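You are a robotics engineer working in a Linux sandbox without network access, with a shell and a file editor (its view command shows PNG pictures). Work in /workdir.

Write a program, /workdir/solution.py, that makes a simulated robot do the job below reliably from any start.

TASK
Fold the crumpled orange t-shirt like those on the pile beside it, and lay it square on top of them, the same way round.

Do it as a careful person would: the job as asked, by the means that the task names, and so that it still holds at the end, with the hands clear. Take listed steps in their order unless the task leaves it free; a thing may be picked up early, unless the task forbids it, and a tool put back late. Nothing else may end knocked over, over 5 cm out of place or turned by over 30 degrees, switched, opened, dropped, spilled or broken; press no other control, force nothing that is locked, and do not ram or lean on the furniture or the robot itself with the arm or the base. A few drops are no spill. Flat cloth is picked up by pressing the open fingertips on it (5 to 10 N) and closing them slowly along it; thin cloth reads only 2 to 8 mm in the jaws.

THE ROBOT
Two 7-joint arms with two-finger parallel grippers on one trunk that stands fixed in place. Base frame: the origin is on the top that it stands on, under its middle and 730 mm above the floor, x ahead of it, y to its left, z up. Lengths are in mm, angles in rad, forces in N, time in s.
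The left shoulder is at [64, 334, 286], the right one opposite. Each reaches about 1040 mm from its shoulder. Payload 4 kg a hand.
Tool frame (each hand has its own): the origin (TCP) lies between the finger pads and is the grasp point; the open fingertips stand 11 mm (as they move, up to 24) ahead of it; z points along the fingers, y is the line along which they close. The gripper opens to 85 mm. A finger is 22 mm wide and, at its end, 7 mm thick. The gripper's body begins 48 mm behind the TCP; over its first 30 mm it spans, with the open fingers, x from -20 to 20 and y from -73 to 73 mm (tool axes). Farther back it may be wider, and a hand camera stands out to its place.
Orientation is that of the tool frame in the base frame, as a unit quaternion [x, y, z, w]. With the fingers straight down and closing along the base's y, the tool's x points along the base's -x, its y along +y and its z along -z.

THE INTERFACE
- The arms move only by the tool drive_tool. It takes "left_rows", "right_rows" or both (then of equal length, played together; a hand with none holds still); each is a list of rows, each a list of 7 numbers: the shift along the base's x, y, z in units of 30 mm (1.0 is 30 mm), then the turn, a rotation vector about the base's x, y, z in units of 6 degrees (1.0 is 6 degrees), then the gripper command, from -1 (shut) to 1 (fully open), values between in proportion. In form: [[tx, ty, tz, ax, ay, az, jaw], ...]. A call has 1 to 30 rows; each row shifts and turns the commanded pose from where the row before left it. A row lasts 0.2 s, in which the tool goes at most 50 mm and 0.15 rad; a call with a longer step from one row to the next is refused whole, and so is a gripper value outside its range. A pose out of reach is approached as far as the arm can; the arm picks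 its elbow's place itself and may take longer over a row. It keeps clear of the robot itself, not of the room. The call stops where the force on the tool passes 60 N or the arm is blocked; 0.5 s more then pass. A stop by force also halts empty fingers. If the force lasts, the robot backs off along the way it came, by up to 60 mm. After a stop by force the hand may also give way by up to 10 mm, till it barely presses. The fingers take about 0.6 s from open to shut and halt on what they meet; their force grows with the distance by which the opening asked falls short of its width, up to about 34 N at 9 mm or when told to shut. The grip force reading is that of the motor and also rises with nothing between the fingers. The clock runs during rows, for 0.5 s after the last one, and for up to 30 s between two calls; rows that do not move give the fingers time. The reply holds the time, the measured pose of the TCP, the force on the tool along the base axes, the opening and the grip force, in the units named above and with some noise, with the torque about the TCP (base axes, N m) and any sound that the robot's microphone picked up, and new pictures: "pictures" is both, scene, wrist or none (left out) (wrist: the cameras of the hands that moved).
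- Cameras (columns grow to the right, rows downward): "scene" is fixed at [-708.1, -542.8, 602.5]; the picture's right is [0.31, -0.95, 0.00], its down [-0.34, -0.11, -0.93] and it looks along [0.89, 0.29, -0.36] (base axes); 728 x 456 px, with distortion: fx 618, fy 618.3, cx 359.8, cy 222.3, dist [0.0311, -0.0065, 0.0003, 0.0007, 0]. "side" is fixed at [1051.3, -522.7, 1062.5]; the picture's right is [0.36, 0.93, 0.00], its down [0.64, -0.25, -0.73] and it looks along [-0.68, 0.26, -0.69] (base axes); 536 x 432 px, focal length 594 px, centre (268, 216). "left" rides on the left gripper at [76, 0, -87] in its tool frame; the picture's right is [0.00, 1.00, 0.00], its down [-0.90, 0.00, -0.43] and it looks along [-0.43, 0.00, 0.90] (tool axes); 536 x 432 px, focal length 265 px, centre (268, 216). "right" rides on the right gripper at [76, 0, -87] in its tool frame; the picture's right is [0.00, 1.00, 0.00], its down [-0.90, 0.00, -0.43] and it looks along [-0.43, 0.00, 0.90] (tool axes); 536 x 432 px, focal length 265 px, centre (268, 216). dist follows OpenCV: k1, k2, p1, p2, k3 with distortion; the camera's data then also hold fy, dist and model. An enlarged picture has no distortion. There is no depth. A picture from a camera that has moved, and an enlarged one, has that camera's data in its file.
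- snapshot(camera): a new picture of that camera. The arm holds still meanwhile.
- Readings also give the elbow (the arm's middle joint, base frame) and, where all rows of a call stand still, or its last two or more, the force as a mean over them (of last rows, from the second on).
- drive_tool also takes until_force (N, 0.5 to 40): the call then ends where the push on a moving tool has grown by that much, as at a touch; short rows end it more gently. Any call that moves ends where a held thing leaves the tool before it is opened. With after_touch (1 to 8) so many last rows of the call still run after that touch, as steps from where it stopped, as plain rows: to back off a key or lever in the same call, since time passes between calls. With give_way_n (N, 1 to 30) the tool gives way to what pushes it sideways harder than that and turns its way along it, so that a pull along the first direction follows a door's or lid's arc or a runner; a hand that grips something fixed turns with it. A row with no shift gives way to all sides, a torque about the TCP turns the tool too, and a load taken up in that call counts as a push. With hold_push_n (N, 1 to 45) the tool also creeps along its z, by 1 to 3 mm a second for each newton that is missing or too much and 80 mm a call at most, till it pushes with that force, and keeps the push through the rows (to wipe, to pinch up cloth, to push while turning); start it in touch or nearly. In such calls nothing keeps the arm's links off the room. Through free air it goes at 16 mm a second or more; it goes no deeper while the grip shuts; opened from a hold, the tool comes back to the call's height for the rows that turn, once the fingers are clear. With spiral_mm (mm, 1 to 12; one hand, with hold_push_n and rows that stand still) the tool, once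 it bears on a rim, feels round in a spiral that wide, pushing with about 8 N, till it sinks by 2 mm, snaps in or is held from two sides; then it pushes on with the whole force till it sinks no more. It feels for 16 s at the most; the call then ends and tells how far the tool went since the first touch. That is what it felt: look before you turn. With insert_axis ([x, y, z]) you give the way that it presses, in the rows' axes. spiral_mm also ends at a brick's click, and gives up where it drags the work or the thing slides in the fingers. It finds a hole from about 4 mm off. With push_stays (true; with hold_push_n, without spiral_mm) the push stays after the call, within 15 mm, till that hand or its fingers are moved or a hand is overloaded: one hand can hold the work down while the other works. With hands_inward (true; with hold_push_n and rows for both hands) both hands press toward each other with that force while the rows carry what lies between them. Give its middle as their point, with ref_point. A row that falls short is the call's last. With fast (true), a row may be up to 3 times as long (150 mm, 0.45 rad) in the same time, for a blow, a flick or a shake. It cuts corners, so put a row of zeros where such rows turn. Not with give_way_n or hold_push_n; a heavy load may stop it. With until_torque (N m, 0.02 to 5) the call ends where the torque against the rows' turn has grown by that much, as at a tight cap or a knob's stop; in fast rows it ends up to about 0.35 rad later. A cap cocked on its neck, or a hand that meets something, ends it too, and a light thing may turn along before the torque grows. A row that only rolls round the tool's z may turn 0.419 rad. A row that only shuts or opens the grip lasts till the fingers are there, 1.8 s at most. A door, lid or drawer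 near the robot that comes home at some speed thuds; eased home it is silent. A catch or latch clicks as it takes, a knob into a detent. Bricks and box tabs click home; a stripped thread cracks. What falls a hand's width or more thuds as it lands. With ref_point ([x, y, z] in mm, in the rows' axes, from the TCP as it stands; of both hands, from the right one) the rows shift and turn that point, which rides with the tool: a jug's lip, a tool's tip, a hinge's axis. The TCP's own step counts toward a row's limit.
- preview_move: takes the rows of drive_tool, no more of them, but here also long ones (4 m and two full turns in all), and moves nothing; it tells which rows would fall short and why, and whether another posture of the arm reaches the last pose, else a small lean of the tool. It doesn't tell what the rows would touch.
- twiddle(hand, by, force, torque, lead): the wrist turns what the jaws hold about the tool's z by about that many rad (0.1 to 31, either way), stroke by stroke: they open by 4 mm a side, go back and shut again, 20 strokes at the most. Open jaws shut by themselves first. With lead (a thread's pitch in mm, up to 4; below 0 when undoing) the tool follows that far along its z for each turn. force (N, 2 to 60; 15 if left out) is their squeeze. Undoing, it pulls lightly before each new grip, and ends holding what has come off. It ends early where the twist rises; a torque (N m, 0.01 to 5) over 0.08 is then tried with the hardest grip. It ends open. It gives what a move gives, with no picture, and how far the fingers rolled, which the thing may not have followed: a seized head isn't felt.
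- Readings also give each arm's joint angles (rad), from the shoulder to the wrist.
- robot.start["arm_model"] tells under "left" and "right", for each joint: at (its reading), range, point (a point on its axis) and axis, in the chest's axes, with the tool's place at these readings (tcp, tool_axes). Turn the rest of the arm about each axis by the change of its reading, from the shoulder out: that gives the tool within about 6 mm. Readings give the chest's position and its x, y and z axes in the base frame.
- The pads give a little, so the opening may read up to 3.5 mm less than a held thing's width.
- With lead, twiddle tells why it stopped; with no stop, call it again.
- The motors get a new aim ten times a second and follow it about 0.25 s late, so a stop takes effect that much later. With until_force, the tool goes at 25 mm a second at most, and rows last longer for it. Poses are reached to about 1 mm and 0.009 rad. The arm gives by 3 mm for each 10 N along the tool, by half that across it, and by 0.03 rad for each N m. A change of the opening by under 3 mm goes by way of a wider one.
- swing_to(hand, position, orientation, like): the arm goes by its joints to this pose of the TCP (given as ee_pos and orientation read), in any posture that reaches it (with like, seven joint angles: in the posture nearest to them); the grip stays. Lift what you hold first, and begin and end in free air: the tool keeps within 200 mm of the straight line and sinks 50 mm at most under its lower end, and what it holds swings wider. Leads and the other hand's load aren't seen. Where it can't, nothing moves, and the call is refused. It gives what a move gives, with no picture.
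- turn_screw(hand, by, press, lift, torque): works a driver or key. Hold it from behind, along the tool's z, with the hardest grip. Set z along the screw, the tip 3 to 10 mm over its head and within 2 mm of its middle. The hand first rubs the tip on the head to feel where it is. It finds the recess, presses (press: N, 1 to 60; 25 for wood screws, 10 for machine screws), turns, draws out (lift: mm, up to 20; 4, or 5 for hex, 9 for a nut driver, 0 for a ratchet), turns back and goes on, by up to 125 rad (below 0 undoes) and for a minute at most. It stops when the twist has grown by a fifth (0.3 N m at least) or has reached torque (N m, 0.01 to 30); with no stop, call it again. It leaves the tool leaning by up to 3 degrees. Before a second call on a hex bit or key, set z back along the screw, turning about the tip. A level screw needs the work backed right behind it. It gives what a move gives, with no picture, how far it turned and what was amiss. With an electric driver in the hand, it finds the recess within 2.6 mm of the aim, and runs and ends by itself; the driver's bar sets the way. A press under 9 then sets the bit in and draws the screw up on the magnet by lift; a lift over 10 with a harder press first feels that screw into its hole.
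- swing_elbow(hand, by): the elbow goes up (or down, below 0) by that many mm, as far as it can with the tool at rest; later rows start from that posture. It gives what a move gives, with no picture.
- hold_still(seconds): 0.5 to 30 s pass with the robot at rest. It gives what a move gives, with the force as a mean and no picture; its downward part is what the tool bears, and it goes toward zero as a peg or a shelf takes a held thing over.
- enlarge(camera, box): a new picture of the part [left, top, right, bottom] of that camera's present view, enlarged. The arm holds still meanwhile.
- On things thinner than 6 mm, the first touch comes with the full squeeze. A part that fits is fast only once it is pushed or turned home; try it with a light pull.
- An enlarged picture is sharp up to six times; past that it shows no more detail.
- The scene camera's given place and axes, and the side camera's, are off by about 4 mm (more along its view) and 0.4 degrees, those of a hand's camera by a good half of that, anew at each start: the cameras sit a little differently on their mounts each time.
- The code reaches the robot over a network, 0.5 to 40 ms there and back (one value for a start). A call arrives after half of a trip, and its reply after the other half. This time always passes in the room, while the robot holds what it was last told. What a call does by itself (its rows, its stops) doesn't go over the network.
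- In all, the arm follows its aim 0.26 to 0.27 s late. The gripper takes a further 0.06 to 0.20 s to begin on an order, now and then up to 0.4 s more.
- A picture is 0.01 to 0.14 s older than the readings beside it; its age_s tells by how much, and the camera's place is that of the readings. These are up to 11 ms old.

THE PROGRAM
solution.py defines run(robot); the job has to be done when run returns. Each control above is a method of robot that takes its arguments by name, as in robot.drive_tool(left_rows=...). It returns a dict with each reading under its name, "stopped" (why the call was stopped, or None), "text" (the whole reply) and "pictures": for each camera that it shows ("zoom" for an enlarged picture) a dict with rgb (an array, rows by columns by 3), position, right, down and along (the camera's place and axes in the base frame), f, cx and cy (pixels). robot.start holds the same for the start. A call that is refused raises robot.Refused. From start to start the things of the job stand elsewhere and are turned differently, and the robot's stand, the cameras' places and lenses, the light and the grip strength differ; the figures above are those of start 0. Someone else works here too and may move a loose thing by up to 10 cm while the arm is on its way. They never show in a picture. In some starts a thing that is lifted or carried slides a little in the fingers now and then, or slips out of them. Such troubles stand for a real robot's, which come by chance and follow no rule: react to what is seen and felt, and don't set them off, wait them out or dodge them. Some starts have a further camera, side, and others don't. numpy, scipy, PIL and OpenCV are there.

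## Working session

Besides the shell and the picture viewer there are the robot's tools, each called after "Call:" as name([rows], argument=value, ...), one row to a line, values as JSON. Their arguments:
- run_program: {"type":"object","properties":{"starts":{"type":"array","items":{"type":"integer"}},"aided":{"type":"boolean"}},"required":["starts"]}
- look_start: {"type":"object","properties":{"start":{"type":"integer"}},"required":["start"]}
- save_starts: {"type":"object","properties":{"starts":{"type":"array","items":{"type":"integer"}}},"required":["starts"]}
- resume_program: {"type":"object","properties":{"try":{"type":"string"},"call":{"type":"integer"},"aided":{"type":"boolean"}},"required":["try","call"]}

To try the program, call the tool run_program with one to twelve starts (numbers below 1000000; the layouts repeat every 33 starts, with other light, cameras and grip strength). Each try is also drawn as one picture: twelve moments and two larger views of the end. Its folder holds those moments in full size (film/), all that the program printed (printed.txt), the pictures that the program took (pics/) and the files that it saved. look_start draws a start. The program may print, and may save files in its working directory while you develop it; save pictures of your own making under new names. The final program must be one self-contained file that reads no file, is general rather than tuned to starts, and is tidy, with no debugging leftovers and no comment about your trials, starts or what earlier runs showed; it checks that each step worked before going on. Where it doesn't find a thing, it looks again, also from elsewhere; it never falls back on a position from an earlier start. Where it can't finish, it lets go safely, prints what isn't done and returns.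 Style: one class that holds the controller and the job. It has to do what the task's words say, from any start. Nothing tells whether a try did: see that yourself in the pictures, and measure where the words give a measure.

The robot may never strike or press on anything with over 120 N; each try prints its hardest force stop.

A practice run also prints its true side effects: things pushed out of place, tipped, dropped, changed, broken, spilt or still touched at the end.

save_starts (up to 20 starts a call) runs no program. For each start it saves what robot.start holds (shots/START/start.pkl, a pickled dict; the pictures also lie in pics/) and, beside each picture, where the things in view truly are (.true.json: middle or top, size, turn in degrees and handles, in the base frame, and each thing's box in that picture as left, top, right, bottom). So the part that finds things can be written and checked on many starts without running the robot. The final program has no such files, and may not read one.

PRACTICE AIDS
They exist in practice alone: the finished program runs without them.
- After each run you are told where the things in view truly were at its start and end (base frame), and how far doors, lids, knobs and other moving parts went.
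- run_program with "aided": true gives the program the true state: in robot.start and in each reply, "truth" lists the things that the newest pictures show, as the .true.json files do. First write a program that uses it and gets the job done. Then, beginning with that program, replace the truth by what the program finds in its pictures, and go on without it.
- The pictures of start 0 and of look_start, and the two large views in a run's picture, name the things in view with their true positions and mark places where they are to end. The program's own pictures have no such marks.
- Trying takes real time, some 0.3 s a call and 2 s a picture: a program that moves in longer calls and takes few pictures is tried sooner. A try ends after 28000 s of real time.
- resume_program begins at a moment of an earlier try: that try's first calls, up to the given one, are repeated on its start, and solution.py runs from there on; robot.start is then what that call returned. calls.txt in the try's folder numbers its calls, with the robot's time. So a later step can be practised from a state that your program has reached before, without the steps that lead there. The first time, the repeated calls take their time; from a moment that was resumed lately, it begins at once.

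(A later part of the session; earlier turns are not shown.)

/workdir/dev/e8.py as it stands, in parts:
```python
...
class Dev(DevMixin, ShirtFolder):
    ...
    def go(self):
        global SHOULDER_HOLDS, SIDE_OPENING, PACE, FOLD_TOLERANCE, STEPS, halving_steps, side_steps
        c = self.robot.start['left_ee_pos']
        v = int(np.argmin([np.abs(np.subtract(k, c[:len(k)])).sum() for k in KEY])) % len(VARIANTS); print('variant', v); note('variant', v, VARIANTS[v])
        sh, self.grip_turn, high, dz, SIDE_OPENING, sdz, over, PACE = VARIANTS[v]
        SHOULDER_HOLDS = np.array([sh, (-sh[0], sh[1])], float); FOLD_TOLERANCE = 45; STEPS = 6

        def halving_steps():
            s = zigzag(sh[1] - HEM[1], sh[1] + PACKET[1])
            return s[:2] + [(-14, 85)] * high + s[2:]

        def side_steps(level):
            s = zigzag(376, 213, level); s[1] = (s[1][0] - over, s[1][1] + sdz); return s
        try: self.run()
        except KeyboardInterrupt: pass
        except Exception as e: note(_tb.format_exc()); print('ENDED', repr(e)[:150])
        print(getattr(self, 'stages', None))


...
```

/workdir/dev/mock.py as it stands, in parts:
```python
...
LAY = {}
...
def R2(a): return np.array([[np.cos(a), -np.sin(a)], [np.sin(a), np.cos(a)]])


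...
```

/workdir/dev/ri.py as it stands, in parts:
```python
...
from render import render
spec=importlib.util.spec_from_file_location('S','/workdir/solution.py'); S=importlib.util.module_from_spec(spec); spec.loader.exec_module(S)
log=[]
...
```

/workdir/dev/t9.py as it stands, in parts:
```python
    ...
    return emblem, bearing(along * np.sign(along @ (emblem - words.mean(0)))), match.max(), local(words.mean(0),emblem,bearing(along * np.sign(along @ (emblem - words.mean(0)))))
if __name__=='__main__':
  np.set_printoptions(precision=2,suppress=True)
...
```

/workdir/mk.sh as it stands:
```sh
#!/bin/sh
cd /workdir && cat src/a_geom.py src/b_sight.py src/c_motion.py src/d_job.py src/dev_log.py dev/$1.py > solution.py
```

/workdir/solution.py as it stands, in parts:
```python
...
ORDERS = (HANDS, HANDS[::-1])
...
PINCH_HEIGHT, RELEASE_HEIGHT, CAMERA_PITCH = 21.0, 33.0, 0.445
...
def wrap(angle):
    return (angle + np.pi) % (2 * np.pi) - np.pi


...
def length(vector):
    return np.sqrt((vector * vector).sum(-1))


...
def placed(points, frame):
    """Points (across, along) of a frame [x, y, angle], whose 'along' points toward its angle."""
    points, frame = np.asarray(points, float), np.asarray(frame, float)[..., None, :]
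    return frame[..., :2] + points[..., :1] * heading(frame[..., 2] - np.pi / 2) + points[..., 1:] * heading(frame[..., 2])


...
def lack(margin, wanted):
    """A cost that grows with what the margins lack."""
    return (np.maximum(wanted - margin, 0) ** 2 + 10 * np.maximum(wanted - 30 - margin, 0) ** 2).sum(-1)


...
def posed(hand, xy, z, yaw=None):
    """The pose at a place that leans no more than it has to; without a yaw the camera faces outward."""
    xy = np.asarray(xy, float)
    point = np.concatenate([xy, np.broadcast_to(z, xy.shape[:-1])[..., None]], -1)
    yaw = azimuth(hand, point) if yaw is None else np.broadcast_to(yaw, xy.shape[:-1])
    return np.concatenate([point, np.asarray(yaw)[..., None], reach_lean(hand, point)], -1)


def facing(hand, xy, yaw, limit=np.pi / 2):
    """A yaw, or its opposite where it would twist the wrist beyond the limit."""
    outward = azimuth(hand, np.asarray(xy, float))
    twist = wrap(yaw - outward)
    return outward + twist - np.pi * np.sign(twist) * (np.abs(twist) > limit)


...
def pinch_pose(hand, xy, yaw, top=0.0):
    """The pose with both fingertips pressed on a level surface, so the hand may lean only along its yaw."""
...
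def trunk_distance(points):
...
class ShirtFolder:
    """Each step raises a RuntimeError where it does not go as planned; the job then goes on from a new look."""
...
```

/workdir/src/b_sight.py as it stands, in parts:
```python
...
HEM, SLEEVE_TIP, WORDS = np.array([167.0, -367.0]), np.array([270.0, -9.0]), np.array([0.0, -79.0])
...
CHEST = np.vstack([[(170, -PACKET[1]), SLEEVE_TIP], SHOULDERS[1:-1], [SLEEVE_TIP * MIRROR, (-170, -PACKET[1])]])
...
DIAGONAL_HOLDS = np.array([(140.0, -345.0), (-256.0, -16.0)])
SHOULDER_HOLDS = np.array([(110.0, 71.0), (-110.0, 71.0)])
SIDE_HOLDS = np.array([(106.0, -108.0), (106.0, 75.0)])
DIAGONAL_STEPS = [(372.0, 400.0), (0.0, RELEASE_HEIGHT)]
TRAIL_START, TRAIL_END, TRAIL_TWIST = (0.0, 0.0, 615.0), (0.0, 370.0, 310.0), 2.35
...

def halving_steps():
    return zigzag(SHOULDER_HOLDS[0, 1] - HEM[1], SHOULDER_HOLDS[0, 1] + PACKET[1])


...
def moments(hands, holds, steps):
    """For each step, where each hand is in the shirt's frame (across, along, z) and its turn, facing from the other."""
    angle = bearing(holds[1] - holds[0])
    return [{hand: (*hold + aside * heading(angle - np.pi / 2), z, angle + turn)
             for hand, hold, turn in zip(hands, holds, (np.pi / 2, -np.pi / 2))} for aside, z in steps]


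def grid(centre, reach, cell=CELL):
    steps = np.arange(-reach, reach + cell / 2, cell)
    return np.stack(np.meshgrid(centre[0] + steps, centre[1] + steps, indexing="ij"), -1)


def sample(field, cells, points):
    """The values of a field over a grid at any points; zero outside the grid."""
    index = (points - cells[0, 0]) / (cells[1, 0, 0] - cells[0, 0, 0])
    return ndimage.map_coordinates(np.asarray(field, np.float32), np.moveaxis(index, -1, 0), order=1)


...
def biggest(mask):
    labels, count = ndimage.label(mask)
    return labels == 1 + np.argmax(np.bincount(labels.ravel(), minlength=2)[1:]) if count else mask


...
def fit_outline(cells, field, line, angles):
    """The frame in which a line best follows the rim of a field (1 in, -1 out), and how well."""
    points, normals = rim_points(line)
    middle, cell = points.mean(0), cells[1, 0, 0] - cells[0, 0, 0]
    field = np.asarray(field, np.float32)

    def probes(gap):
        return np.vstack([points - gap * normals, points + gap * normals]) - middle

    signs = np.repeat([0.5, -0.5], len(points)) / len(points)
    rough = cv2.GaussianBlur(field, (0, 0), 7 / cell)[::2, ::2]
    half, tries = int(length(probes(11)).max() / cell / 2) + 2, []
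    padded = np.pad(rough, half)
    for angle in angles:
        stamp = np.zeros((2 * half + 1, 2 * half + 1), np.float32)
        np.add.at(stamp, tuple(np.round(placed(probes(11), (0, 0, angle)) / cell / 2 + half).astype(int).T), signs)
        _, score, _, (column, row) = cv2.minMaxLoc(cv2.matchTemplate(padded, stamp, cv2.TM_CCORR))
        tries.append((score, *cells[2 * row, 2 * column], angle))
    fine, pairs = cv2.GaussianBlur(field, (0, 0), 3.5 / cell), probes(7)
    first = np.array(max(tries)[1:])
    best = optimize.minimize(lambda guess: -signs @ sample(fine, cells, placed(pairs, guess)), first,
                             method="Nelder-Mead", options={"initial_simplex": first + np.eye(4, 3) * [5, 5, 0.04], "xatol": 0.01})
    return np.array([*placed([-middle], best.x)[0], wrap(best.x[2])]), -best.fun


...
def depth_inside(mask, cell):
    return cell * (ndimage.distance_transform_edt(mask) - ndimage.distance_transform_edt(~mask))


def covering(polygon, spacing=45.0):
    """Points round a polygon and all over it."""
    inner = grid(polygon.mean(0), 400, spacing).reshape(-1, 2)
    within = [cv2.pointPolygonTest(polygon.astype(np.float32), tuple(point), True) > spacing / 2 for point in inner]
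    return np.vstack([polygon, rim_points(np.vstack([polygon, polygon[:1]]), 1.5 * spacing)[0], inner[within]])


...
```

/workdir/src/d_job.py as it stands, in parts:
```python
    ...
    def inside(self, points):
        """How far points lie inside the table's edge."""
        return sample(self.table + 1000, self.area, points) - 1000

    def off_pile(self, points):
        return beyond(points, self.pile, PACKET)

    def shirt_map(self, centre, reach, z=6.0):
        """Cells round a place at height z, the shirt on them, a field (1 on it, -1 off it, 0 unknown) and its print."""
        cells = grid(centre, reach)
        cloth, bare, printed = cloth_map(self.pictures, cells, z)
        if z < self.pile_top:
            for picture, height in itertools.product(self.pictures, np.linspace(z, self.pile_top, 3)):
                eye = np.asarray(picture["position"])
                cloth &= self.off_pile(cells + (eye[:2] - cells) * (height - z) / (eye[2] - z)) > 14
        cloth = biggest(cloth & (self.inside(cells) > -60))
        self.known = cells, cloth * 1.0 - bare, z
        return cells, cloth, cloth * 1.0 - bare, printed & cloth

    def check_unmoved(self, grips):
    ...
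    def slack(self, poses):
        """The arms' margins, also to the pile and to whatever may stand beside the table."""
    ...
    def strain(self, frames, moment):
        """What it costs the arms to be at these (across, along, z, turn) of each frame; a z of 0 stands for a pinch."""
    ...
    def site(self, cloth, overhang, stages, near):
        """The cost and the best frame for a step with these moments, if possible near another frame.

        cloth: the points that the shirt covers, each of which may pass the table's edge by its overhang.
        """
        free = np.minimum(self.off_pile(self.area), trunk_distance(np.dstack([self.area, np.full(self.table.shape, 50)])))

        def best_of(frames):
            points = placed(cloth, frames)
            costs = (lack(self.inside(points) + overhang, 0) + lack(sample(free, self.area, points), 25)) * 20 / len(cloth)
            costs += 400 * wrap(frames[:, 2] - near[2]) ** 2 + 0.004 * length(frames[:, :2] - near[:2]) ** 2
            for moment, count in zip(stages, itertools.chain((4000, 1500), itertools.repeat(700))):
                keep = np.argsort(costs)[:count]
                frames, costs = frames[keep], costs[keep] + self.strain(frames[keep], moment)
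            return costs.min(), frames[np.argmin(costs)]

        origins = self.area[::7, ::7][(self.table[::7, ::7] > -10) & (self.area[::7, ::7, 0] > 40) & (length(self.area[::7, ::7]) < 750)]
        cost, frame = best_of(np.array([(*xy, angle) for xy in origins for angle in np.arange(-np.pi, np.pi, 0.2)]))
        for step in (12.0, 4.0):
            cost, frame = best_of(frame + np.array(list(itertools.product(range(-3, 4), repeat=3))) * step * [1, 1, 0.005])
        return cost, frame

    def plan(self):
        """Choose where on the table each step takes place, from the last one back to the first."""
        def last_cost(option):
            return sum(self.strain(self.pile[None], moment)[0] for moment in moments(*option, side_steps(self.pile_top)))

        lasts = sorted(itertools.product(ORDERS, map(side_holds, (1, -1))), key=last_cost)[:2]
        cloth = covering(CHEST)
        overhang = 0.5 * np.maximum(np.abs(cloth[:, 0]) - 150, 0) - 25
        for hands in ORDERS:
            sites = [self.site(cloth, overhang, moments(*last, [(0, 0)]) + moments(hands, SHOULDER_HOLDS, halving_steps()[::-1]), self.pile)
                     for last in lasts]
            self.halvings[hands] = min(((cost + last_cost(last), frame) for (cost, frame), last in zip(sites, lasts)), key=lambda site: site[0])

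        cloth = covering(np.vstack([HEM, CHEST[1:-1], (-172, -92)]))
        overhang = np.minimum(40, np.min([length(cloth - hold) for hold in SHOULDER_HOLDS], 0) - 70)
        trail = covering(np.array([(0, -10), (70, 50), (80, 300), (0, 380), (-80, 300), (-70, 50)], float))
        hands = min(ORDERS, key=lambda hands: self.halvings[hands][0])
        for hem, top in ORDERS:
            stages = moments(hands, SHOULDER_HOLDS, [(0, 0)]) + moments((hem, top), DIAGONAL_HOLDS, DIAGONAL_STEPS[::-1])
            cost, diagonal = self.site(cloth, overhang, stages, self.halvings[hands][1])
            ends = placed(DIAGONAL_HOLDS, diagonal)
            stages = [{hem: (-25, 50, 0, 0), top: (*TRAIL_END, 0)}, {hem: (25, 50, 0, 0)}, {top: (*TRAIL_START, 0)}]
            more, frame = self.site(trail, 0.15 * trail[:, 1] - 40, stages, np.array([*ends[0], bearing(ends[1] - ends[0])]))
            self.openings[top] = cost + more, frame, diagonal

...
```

View /workdir/dev/o.png

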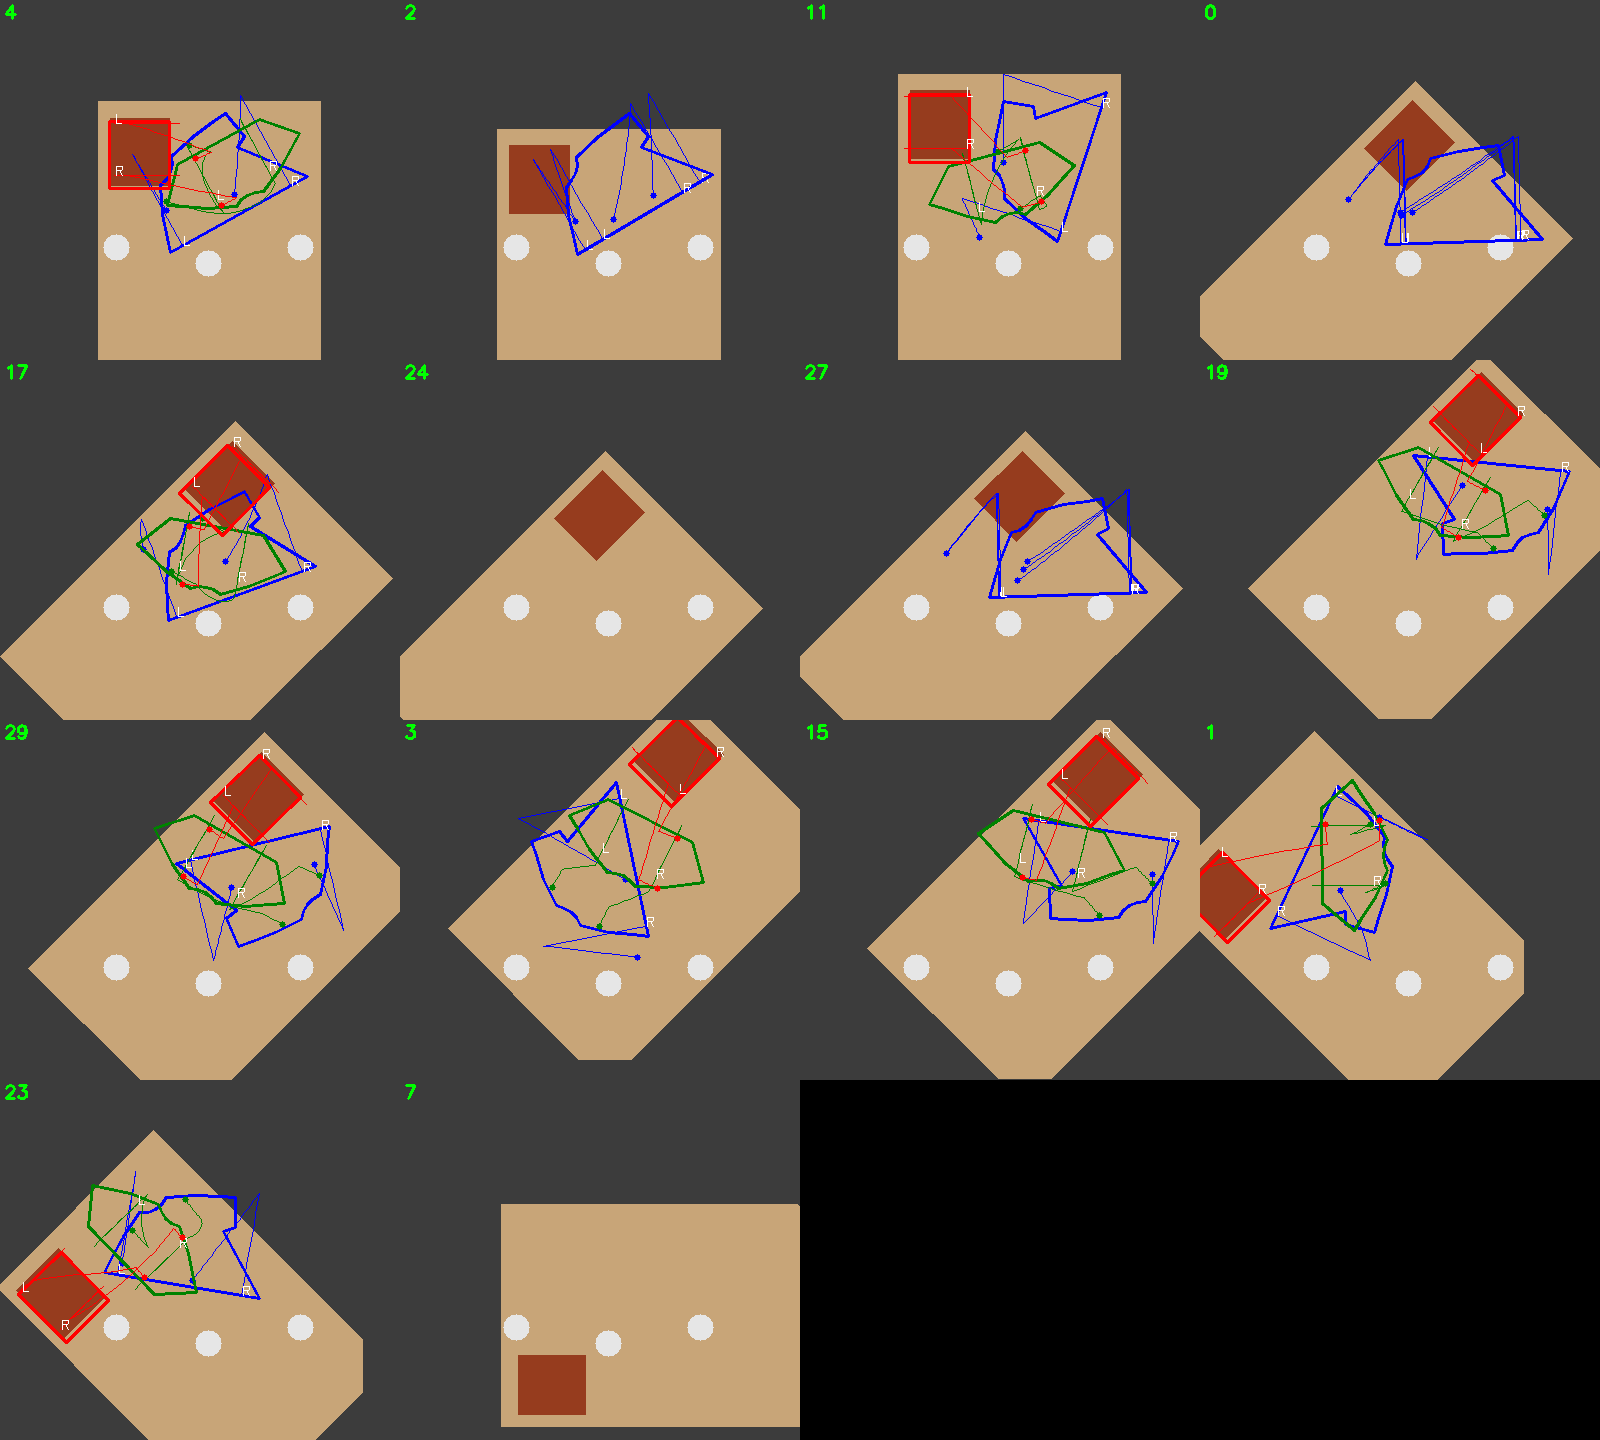

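```bash
cd /workdir && cat > dev/pl.py <<'EOF'
"""Planning alone, on the true table; draws the plans."""
import sys,os,time,importlib.util,io
sys.path.insert(0,'/workdir/dev')
import mock, numpy as np, cv2
spec=importlib.util.spec_from_file_location('S','/workdir/solution.py'); S=importlib.util.module_from_spec(spec); spec.loader.exec_module(S)
np.set_printoptions(precision=2,suppress=True,linewidth=200)
def folder(s):
    x,y,a=mock.LAY[s]; a=np.radians(a); tb=lambda p:(np.asarray(p,float)-(x,y))@mock.R2(a)
    f=S.ShirtFolder.__new__(S.ShirtFolder); f.area=S.grid((300,0),900,5.); T=tb(mock.TABLE)
    m=np.zeros(f.area.shape[:2],np.uint8); cv2.fillPoly(m,[((T-f.area[0,0])/5).round().astype(np.int32)[:,::-1]],1); f.table=S.depth_inside(m>0,5.)
    f.pile=np.array([*tb((0,0)),S.wrap(np.pi-a)]); f.pile_top=62.; f.openings={}; f.halvings={}; f.T=T; return f
def poses(frame,moment):
    P={}
    for h,(u,v,z,t) in moment.items():
        xy=S.placed([(u,v)],frame)[0]; yaw=S.facing(h,xy,frame[2]+t,2.6); P[h]=S.posed(h,xy,z,yaw) if z else S.pinch_pose(h,xy,yaw)
    return P
if __name__=='__main__':
  tiles=[]
  for s in map(int,sys.argv[1:]):
    f=folder(s); calls=[]; base=S.ShirtFolder.site
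    def site(self,cloth,over,stages,near):
        r=base(self,cloth,over,stages,near); calls.append((r,cloth,stages)); return r
    f.site=site.__get__(f); t=time.time(); f.plan(); t=time.time()-t
    px=lambda q:(np.stack([750-q[...,1],900-q[...,0]],-1)/3.4).astype(np.int32)
    im=np.full((310,440,3),60,np.uint8); cv2.fillPoly(im,[px(f.T)],(120,165,200))
    cv2.fillPoly(im,[px(S.placed(S.PACKET*np.array([(1,1),(1,-1),(-1,-1),(-1,1)]),f.pile))],(30,60,150))
    for c in ((60,330),(60,-330),(0,0)): cv2.circle(im,tuple(map(int,px(np.array(c,float)))),14,(230,230,230),-1)
    hv=min(f.halvings.values(),key=lambda v:v[0]); op=min(f.openings.values(),key=lambda v:v[0])
    print(s,'t %.1f'%t,'halvings',[round(v[0]) for v in f.halvings.values()],'openings',{k:round(v[0]) for k,v in f.openings.items()})
    for name,frame,col in (('trail',op[1],(0,200,200)),('diag',op[2],(255,0,0)),('half',hv[1],(0,130,0))):
        (cost,_),cloth,stages=[c for c in calls if c[0][1] is frame][0]
        poly={'diag':np.vstack([(172,-200),(172,-92),(216,-103),S.SLEEVE_TIP,S.SHOULDERS,S.SLEEVE_TIP*S.MIRROR]),'half':np.vstack([S.CHEST[:2],S.SHOULDERS,S.CHEST[-2:]]),'trail':np.array([(0,0),(0,370.)])}[name]
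        cv2.polylines(im,[px(S.placed(poly,frame))],name=='half',col,2); out=[]
        for m in stages:
            P=poses(frame,m); sl=f.slack(P); out.append('%d(m%d@%d l%.1f)'%(f.strain(frame[None],m)[0],sl.min(),sl.argmin(),max(S.length(p[4:]) for p in P.values())))
            for h,p in P.items(): cv2.putText(im,h[0].upper() if p[2]<30 else h[0],tuple(map(int,px(p)+(-4,4))),0,.42,tuple(c*.7 for c in col),1)
        print('    ',name,round(cost),*out)
    cv2.putText(im,str(s),(4,18),0,.6,(0,255,0),2); tiles.append(im)
  while len(tiles)%4: tiles.append(0*tiles[0])
  cv2.imwrite('/workdir/dev/o.png',np.vstack([np.hstack(tiles[i:i+4]) for i in range(0,len(tiles),4)]))
EOF
python3 - <<'EOF'
s=open('/workdir/src/b_sight.py').read()
s=s.replace("DIAGONAL_STEPS = [(372.0, 400.0), (0.0, RELEASE_HEIGHT)]","DIAGONAL_STEPS = [(372.0, 400.0), (65.0, 95.0)]")
open('/workdir/src/b_sight.py','w').write(s)
s=open('/workdir/src/d_job.py').read()
s=s.replace('''        cloth: the points that the shirt covers, each of which may pass the table's edge by its overhang.
        """
        free = np.minimum(self.off_pile(self.area), trunk_distance(np.dstack([self.area, np.full(self.table.shape, 50)])))

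        def best_of(frames):
            points = placed(cloth, frames)
            costs = (lack(self.inside(points) + overhang, 0) + lack(sample(free, self.area, points), 25)) * 20 / len(cloth)
''','''        cloth: the points that the shirt covers, each of which may pass the edge of the free table by its overhang.
        """
        trunk = trunk_distance(np.dstack([self.area, np.full(self.table.shape, 50)]))
        free = np.minimum.reduce([self.table, self.off_pile(self.area) - 15, trunk]) + 1000

        def best_of(frames):
            room = sample(free, self.area, placed(cloth, frames)) - 1000
            costs = (80 * lack(room + overhang, 0) + 2 * (np.maximum(20 - room, 0) ** 2).sum(-1)) / len(cloth)
''')
s=s.replace("overhang = 0.5 * np.maximum(np.abs(cloth[:, 0]) - 150, 0) - 25","overhang = 0.6 * np.maximum(np.abs(cloth[:, 0]) - 135, 0) - 15")
s=s.replace('''        cloth = covering(np.vstack([HEM, CHEST[1:-1], (-172, -92)]))
        overhang = np.minimum(40, np.min([length(cloth - hold) for hold in SHOULDER_HOLDS], 0) - 70)
''','''        cloth = covering(np.vstack([(175, -290), CHEST[1:-2], (-210, 30)]))
        overhang = np.minimum(60, 0.7 * length(cloth - np.clip(cloth, SHOULDER_HOLDS[1], SHOULDER_HOLDS[0])) - 45)
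''')
s=s.replace('''        hands = min(ORDERS, key=lambda hands: self.halvings[hands][0])
        for hem, top in ORDERS:
            stages = moments(hands, SHOULDER_HOLDS, [(0, 0)]) + moments((hem, top), DIAGONAL_HOLDS, DIAGONAL_STEPS[::-1])
            cost, diagonal = self.site(cloth, overhang, stages, self.halvings[hands][1])
''','''        for hem, top in ORDERS:
            stages = moments((hem, top), DIAGONAL_HOLDS, DIAGONAL_STEPS[::-1])
            sites = [(later, self.site(cloth, overhang, moments(hands, SHOULDER_HOLDS, [(0, 0)]) + stages, halving))
                     for hands, (later, halving) in self.halvings.items()]
            cost, diagonal = min(((later + cost, frame) for later, (cost, frame) in sites), key=lambda site: site[0])
''')
open('/workdir/src/d_job.py','w').write(s)
EOF
./mk.sh e8; python3 dev/pl.py 4 2 11 0 17 24 27 19 29 3 15 1 23 7
```

```text
4 t 1.8 halvings [2352, 3357] openings {'right': 3495, 'left': 5744}
     trail 445 0(m102@58 l0.0) 0(m118@28 l0.0) 283(m43@0 l0.4)
     diag 698 0(m73@5 l0.0) 119(m32@69 l0.0) 232(m87@14 l0.0)
     half 602 23(m35@43 l0.0) 0(m72@43 l0.0) 0(m40@69 l0.0) 1(m62@20 l0.0)
2 t 1.6 halvings [3237, 4091] openings {'right': 27236, 'left': 10026}
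     trail 886 3(m62@1 l0.0) 0(m136@22 l0.0) 741(m41@0 l0.7)
     diag 5903 1071(m13@76 l0.0) 962(m19@35 l0.0) 54(m41@0 l0.2)
     half 1329 42(m36@67 l0.1) 25(m35@16 l0.0) 16(m36@69 l0.0) 23(m45@0 l0.1)
11 t 1.9 halvings [3045, 4269] openings {'right': 4024, 'left': 5147}
     trail 509 0(m79@61 l0.0) 0(m111@31 l0.0) 296(m42@0 l0.4)
     diag 470 0(m76@5 l0.0) 16(m35@63 l0.0) 14(m98@14 l0.0)
     half 473 0(m53@1 l0.0) 6(m54@1 l0.1) 0(m94@5 l0.0) 0(m62@20 l0.0)
0 t 1.7 halvings [7587, 16430] openings {'right': 41752, 'left': 30696}
     trail 1700 403(m31@15 l0.1) 31(m39@32 l0.1) 423(m41@0 l0.5)
     diag 12566 802(m13@77 l0.0) 10552(m0@51 l0.4) 0(m86@18 l0.0)
     half 5973 1484(m15@38 l0.0) 512(m23@67 l0.2) 0(m63@70 l0.0) 1478(m44@0 l0.1)
17 t 1.8 halvings [3113, 5873] openings {'right': 13144, 'left': 7748}
     trail 1120 7(m39@15 l0.0) 0(m57@30 l0.0) 393(m41@0 l0.5)
     diag 755 108(m30@61 l0.0) 116(m31@51 l0.1) 0(m54@18 l0.0)
     half 961 233(m33@62 l0.2) 47(m36@33 l0.1) 0(m74@54 l0.0) 12(m53@5 l0.0)
24 t 1.7 halvings [15822, 21163] openings {'right': 72514, 'left': 41089}
     trail 1270 384(m54@15 l0.0) 19(m35@30 l0.0) 275(m53@2 l0.4)
     diag 23997 2615(m14@33 l0.4) 15406(m2@17 l0.4) 0(m101@0 l0.0)
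     half 13653 2990(m4@38 l0.0) 3038(m6@70 l0.2) 0(m56@70 l0.0) 3494(m51@0 l0.1)
27 t 1.7 halvings [5189, 9762] openings {'right': 19710, 'left': 14624}
     trail 1143 101(m37@15 l0.1) 34(m50@1 l0.1) 438(m41@0 l0.5)
     diag 3719 802(m13@77 l0.0) 1219(m15@51 l0.2) 0(m52@18 l0.0)
     half 3455 733(m20@76 l0.0) 278(m27@67 l0.2) 0(m58@70 l0.0) 678(m32@45 l0.2)
19 t 1.9 halvings [4403, 4959] openings {'right': 5359, 'left': 5928}
     trail 509 0(m58@61 l0.0) 0(m104@31 l0.0) 296(m42@0 l0.4)
     diag 447 0(m70@0 l0.0) 1(m39@51 l0.0) 3(m90@5 l0.0)
     half 560 17(m35@42 l0.0) 0(m115@23 l0.0) 41(m40@0 l0.2) 4(m55@2 l0.1)
29 t 1.9 halvings [2448, 3018] openings {'right': 3193, 'left': 4080}
     trail 442 0(m71@58 l0.0) 0(m74@28 l0.0) 283(m43@0 l0.4)
     diag 302 6(m37@33 l0.0) 24(m35@63 l0.1) 20(m40@36 l0.1)
     half 469 66(m33@62 l0.0) 0(m72@42 l0.0) 0(m47@0 l0.0) 0(m62@2 l0.0)
3 t 1.9 halvings [7126, 7729] openings {'right': 7944, 'left': 8755}
     trail 554 1(m87@34 l0.0) 0(m92@5 l0.0) 319(m41@0 l0.5)
     diag 263 0(m58@33 l0.0) 41(m38@54 l0.1) 5(m42@0 l0.1)
     half 701 17(m35@42 l0.0) 0(m103@23 l0.0) 109(m41@0 l0.3) 8(m56@2 l0.1)
15 t 1.8 halvings [5572, 6127] openings {'right': 6423, 'left': 7182}
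     trail 449 0(m41@0 l0.0) 0(m77@0 l0.0) 283(m43@0 l0.4)
     diag 402 4(m41@0 l0.0) 2(m39@54 l0.0) 0(m95@5 l0.0)
     half 636 0(m52@39 l0.0) 0(m114@19 l0.0) 79(m41@0 l0.2) 10(m54@0 l0.1)
1 t 1.7 halvings [19524, 20057] openings {'right': 20932, 'left': 21009}
     trail 1404 0(m93@71 l0.0) 0(m161@23 l0.0) 704(m41@0 l0.7)
     diag 4 0(m45@1 l0.0) 0(m39@54 l0.0) 0(m94@18 l0.0)
     half 1074 3(m39@18 l0.0) 0(m61@1 l0.0) 81(m41@18 l0.2) 24(m47@18 l0.1)
23 t 1.8 halvings [59848, 60293] openings {'right': 60797, 'left': 61034}
     trail 877 0(m83@53 l0.0) 0(m127@23 l0.0) 441(m41@0 l0.5)
     diag 72 0(m58@23 l0.0) 5(m37@52 l0.0) 31(m57@34 l0.0)
     half 1151 17(m38@39 l0.1) 0(m61@1 l0.0) 15(m36@69 l0.0) 1(m61@2 l0.0)
7 t 1.8 halvings [3396461, 3396762] openings {'right': 3397491, 'left': 3397394}
     trail 312 0(m39@15 l0.0) 0(m55@15 l0.0) 233(m52@2 l0.4)
     diag 320 9(m36@53 l0.0) 20(m39@67 l0.1) 84(m42@18 l0.2)
     half 1169 6(m39@1 l0.0) 4(m50@14 l0.1) 16(m36@69 l0.0) 0(m64@2 l0.0)
```

View /workdir/dev/o.png

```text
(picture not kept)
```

```bash
cd /workdir && python3 - <<'EOF'
s=open('src/d_job.py').read()
s=s.replace('''        cloth = biggest(cloth & (self.inside(cells) > -60))
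        self.known = cells, cloth * 1.0 - bare, z
        return cells, cloth, cloth * 1.0 - bare, printed & cloth
''','''        inside = self.inside(cells)
        cloth = biggest(cloth & (inside > -60))
        field = cloth * 1.0 - (bare & (inside > 0))
        self.known = cells, field, z
        return cells, cloth, field, printed & cloth
''')
open('src/d_job.py','w').write(s)
s=open('src/b_sight.py').read()
s=s.replace('''    return np.array([*placed([-middle], best.x)[0], wrap(best.x[2])]), -best.fun
''','''    known = sample(np.abs(field), cells, placed(pairs, best.x)).mean()
    return np.array([*placed([-middle], best.x)[0], wrap(best.x[2])]), -best.fun / max(known, 0.75)
''')
open('src/b_sight.py','w').write(s)
s=open('dev/e8.py').read()
s=s.replace("global SHOULDER_HOLDS,","global DIAGONAL_STEPS, SHOULDER_HOLDS,")
s=s.replace("        def halving_steps():","        if v % 3 == 2: DIAGONAL_STEPS = [(372., 400.), (30., 55.)]\n\n        def halving_steps():")
open('dev/e8.py','w').write(s)
EOF
./mk.sh e8; python3 dev/ri.py 4 5 8 9 10 12 14 16 20 28 31 32 2>&1 | sed 's/np.float64//g' | cut -c1-300; grep -v '^     [lr] \|TRUTH' /tmp/mock/4/log.txt | cut -c1-260
```

```text
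variant 0
['pick_up', 'spread', 'halve', 'lay_on_pile']
start 4: t=83 awake=57 calls=26 wall=8 {(1, 23): -24, (2, 23): -23} [(28, (31, 70), (0.04), 185), (41, (34, 69), (0.04), 247), (21, (0, 61), (0.6), 304)]
variant 1
['pick_up', 'spread', 'halve', 'lay_on_pile']
start 5: t=84 awake=58 calls=27 wall=8 {(1, 23): -10, (2, 23): -10} [(28, (31, 70), (0.04), 184), (41, (34, 69), (0.04), 247), (21, (0, 61), (0.6), 304)]
variant 2
['pick_up', 'spread', 'halve', 'lay_on_pile']
start 8: t=90 awake=62 calls=26 wall=8 {(1, 23): -15, (2, 23): -14} [(7, (34, 32), (0.12), 226), (27, (0, 5), (0.03), 198), (17, (0, 61), (0.6), 297)]
variant 3
['pick_up', 'spread', 'halve', 'lay_on_pile']
start 9: t=89 awake=61 calls=27 wall=8 {(1, 23): -7, (2, 23): -6} [(16, (34, 32), (0.14), 209), (27, (0, 5), (0.03), 198), (17, (0, 61), (0.59), 297)]
variant 4
['pick_up', 'spread', 'halve', 'lay_on_pile']
start 10: t=86 awake=60 calls=26 wall=9 {(1, 23): -6, (2, 23): -5} [(17, (31, 54), (0.51), 218), (11, (24, 5), (0.46), 219), (26, (0, 61), (0.6), 304)]
variant 5
['pick_up', 'spread', 'halve', 'lay_on_pile']
start 12: t=88 awake=61 calls=27 wall=9 {(1, 23): -22, (2, 23): -21} [(14, (31, 54), (0.48), 214), (12, (24, 5), (0.47), 219), (26, (0, 61), (0.6), 304)]
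variant 6
['pick_up', 'spread', 'halve', 'lay_on_pile']
start 14: t=93 awake=64 calls=28 wall=9 {(1, 23): -16, (2, 23): -15} [(12, (34, 35), (0.17), 220), (24, (34, 5), (0.41), 217), (28, (40, 70), (0.52), 381)]
variant 7
['pick_up', 'spread', 'halve', 'lay_on_pile']
start 16: t=92 awake=64 calls=28 wall=9 {} [(17, (34, 32), (0.15), 209), (23, (34, 5), (0.4), 217), (28, (40, 70), (0.54), 381)]
variant 8
['pick_up', 'spread', 'halve', 'lay_on_pile']
start 20: t=83 awake=57 calls=26 wall=8 {(1, 23): -16, (2, 23): -15} [(-2, (34, 63), (0.18), 178), (40, (35, 70), (0.06), 247), (26, (0, 61), (0.6), 304)]
variant 9
['pick_up', 'spread', 'halve', 'lay_on_pile']
start 28: t=88 awake=60 calls=27 wall=8 {(1, 23): -13, (2, 23): -13} [(10, (34, 35), (0.2), 226), (23, (34, 5), (0.46), 191), (28, (40, 70), (0.5), 372)]
variant 10
['pick_up', 'spread', 'halve', 'lay_on_pile']
start 31: t=85 awake=58 calls=26 wall=7 {} [(17, (34, 32), (0.14), 209), (27, (0, 5), (0.03), 178), (26, (40, 70), (0.55), 262)]
variant 11
['pick_up', 'spread', 'halve', 'lay_on_pile']
start 32: t=81 awake=55 calls=26 wall=6 {} [(-2, (34, 63), (0.18), 178), (45, (9, 40), (0.09), 247), (26, (0, 61), (0.6), 304)]
variant 0 ((110, 71), 0.0, 0, 0, 44.0, 0, 0, 30.0)
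#1 [0 t=7.4 cpu 0.0] swing_to n=0 {}
#2 [0 t=16.2 cpu 0.0] swing_to n=0 {}
#3 [0 t=16.9 cpu 0.0] drive_tool n=1 {'pictures': 'wrist'}
#4 [0 t=18.4 cpu 0.1] drive_tool n=5 {'pictures': 'wrist', 'fast': True}
#5 [0 t=19.9 cpu 0.1] drive_tool n=5 {'pictures': 'wrist', 'fast': True}
  > find_print (array([401.57, 247.54,  -3.14]), np.float32(0.81612945))
#6 [1 t=21.0 cpu 0.0] drive_tool n=3 {'pictures': 'wrist', 'fast': True}
  > find_print (array([401.57, 247.54,  -3.14]), np.float32(0.8326428))
  > crossing [480.57 247.54  60.  ]
#7 [1 t=22.7 cpu 0.8] drive_tool n=6 {'pictures': 'wrist', 'fast': True}
pile [401.57 247.54  -3.14] 60.0 {'name': 'folded', 'centre': [np.float64(403.0), np.float64(247.0), 52], 'yaw': np.float64(90.0)}
plans 2.0 {('left', 'right'): (np.float64(3036.6503097456657), array([333.  , -79.  ,  -2.68])), ('right', 'left'): (np.float64(4024.2368194188275), array([318. , -32. ,  -1.7]))} {'right': (np.float64(4390.2848657284485), array([314.  ,  29.  ,  -1.24]), arra
SHOT after start 7
  > find_print (array([ 371.66, -108.36,    0.  ]), 0.0)
  > find_print (array([ 371.66, -108.36,    0.  ]), 0.0)
  > fit_outline (array([313.36, -71.54,  -1.49]), np.float64(0.38233609781807265))
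STAGE pick_up [0.0]
  > tip_hold (array([ 478.64, -109.49]), np.float64(-0.24457596004779833))
#8 [4 t=24.4 cpu 2.2] drive_tool n=6 {'pictures': 'wrist', 'fast': True}
SHOT hover pick_up 8
#9 [4 t=26.9 cpu 0.0] drive_tool n=10 {}
STAGE spread ['right']
#10 [4 t=29.6 cpu 0.0] drive_tool n=11 {'fast': True}
#11 [4 t=33.9 cpu 0.0] drive_tool n=19 {'pictures': 'wrist', 'fast': True}
SHOT trail 11
  > find_print (array([346.33, -65.63,   0.  ]), 0.0)
  > tip_hold (array([321.59, -29.97]), np.float64(1.9810759032257024))
#12 [5 t=35.2 cpu 0.0] drive_tool n=4 {'pictures': 'wrist', 'fast': True}
SHOT hover spread 12
#13 [5 t=37.7 cpu 0.0] drive_tool n=10 {}
  drape ['left', 'right'] least margin 28.0 at (np.int64(31), np.int64(70)) lean 0.04
#14 [5 t=40.6 cpu 0.0] drive_tool n=12 {'pictures': 'wrist', 'fast': True}
SHOT hang spread 14
#15 [5 t=44.8 cpu 0.0] drive_tool n=16 {}
#16 [5 t=46.9 cpu 0.0] drive_tool n=8 {'pictures': 'wrist', 'fast': True}
SHOT after spread 16
  > find_print (array([ 372.72, -196.  ,   -2.06]), np.float32(0.29729643))
  extents [[-101.0, 51.0], [-152.0, 79.0], [-220.0, 92.0], [-283.0, 91.0], [-286.0, 60.0]] widths [[-148.0, 252.0], [-201.0, 284.0], [-217.0, 212.0], [-122.0, 137.0]] abcdn [[121.0, -63.0], [161.0, -393.0], [287.0, -43.0], [-247.0, -2.0], [24.0, 82.0]]
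  > find_print (array([ 372.72, -196.  ,   -2.06]), np.float32(0.29729643))
  > fit_outline (array([ 362.69, -173.21,   -2.12]), np.float64(0.9334011697210371))
STAGE halve [array([ 362.69, -173.21,   -2.12]), np.True_, 0.0]
#17 [6 t=49.6 cpu 0.3] drive_tool n=11 {'pictures': 'wrist', 'fast': True}
SHOT hover halve 17
#18 [6 t=52.1 cpu 0.0] drive_tool n=10 {}
  drape ['left', 'right'] least margin 41.0 at (np.int64(34), np.int64(69)) lean 0.04
#19 [6 t=55.0 cpu 0.0] drive_tool n=12 {'pictures': 'wrist', 'fast': True}
SHOT hang halve 19
#20 [6 t=62.0 cpu 0.0] drive_tool n=30 {}
#21 [7 t=64.3 cpu 0.0] drive_tool n=9 {'pictures': 'wrist', 'fast': True}
SHOT after halve 21
  > find_print (array([327.71, -89.13,  -2.68]), np.float32(0.26658535))
  extents [[-127.0, 114.0], [-129.0, 114.0], [-129.0, 114.0], [-129.0, 115.0], [-128.0, 114.0]] widths [[-219.0, 194.0], [-251.0, 265.0], [-217.0, 227.0], [-161.0, 174.0]] abcdn [[-160.0, 113.0], [173.0, 114.0], [277.0, -18.0], [-263.0, -19.0], [6.0, 89.0]]
  > find_print (array([327.71, -89.13,  -2.68]), np.float32(0.26658535))
STAGE lay_on_pile [array([327.71, -89.13,  -2.68]), 0.0]
#22 [7 t=67.4 cpu 0.4] drive_tool n=13 {'pictures': 'wrist', 'fast': True}
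SHOT hover lay_on_pile 22
#23 [7 t=69.9 cpu 0.0] drive_tool n=10 {}
  drape ['left', 'right'] least margin 21.0 at (np.int64(0), np.int64(61)) lean 0.6
#24 [7 t=73.4 cpu 0.0] drive_tool n=15 {'pictures': 'wrist', 'fast': True}
SHOT hang lay_on_pile 24
#25 [8 t=79.8 cpu 0.0] drive_tool n=27 {}
#26 [8 t=83.3 cpu 0.1] drive_tool n=15 {'pictures': 'wrist', 'fast': True}
SHOT after lay_on_pile 26
  > find_print (array([373.86, 232.15,  -3.07]), np.float32(0.30124378))
  extents [[0.0, 0.0], [-140.0, 76.0], [-146.0, 103.0], [-152.0, 97.0], [0.0, 0.0]] widths [[-95.0, 112.0], [-91.0, 118.0], [-86.0, 120.0], [-83.0, 126.0]] abcdn [[-24.0, 105.0], [70.0, 98.0], [-42.0, -26.0], [70.0, -34.0], [21.0, 77.0]]
  END print [-15.  28.] 0.07 out 8.0 abcdn [[-47.0, 131.0], [47.0, 131.0], [-56.0, -1.0], [56.0, -1.0], [0.0, 106.0]]
  > find_print (array([373.86, 232.15,  -3.07]), np.float32(0.30124378))
```

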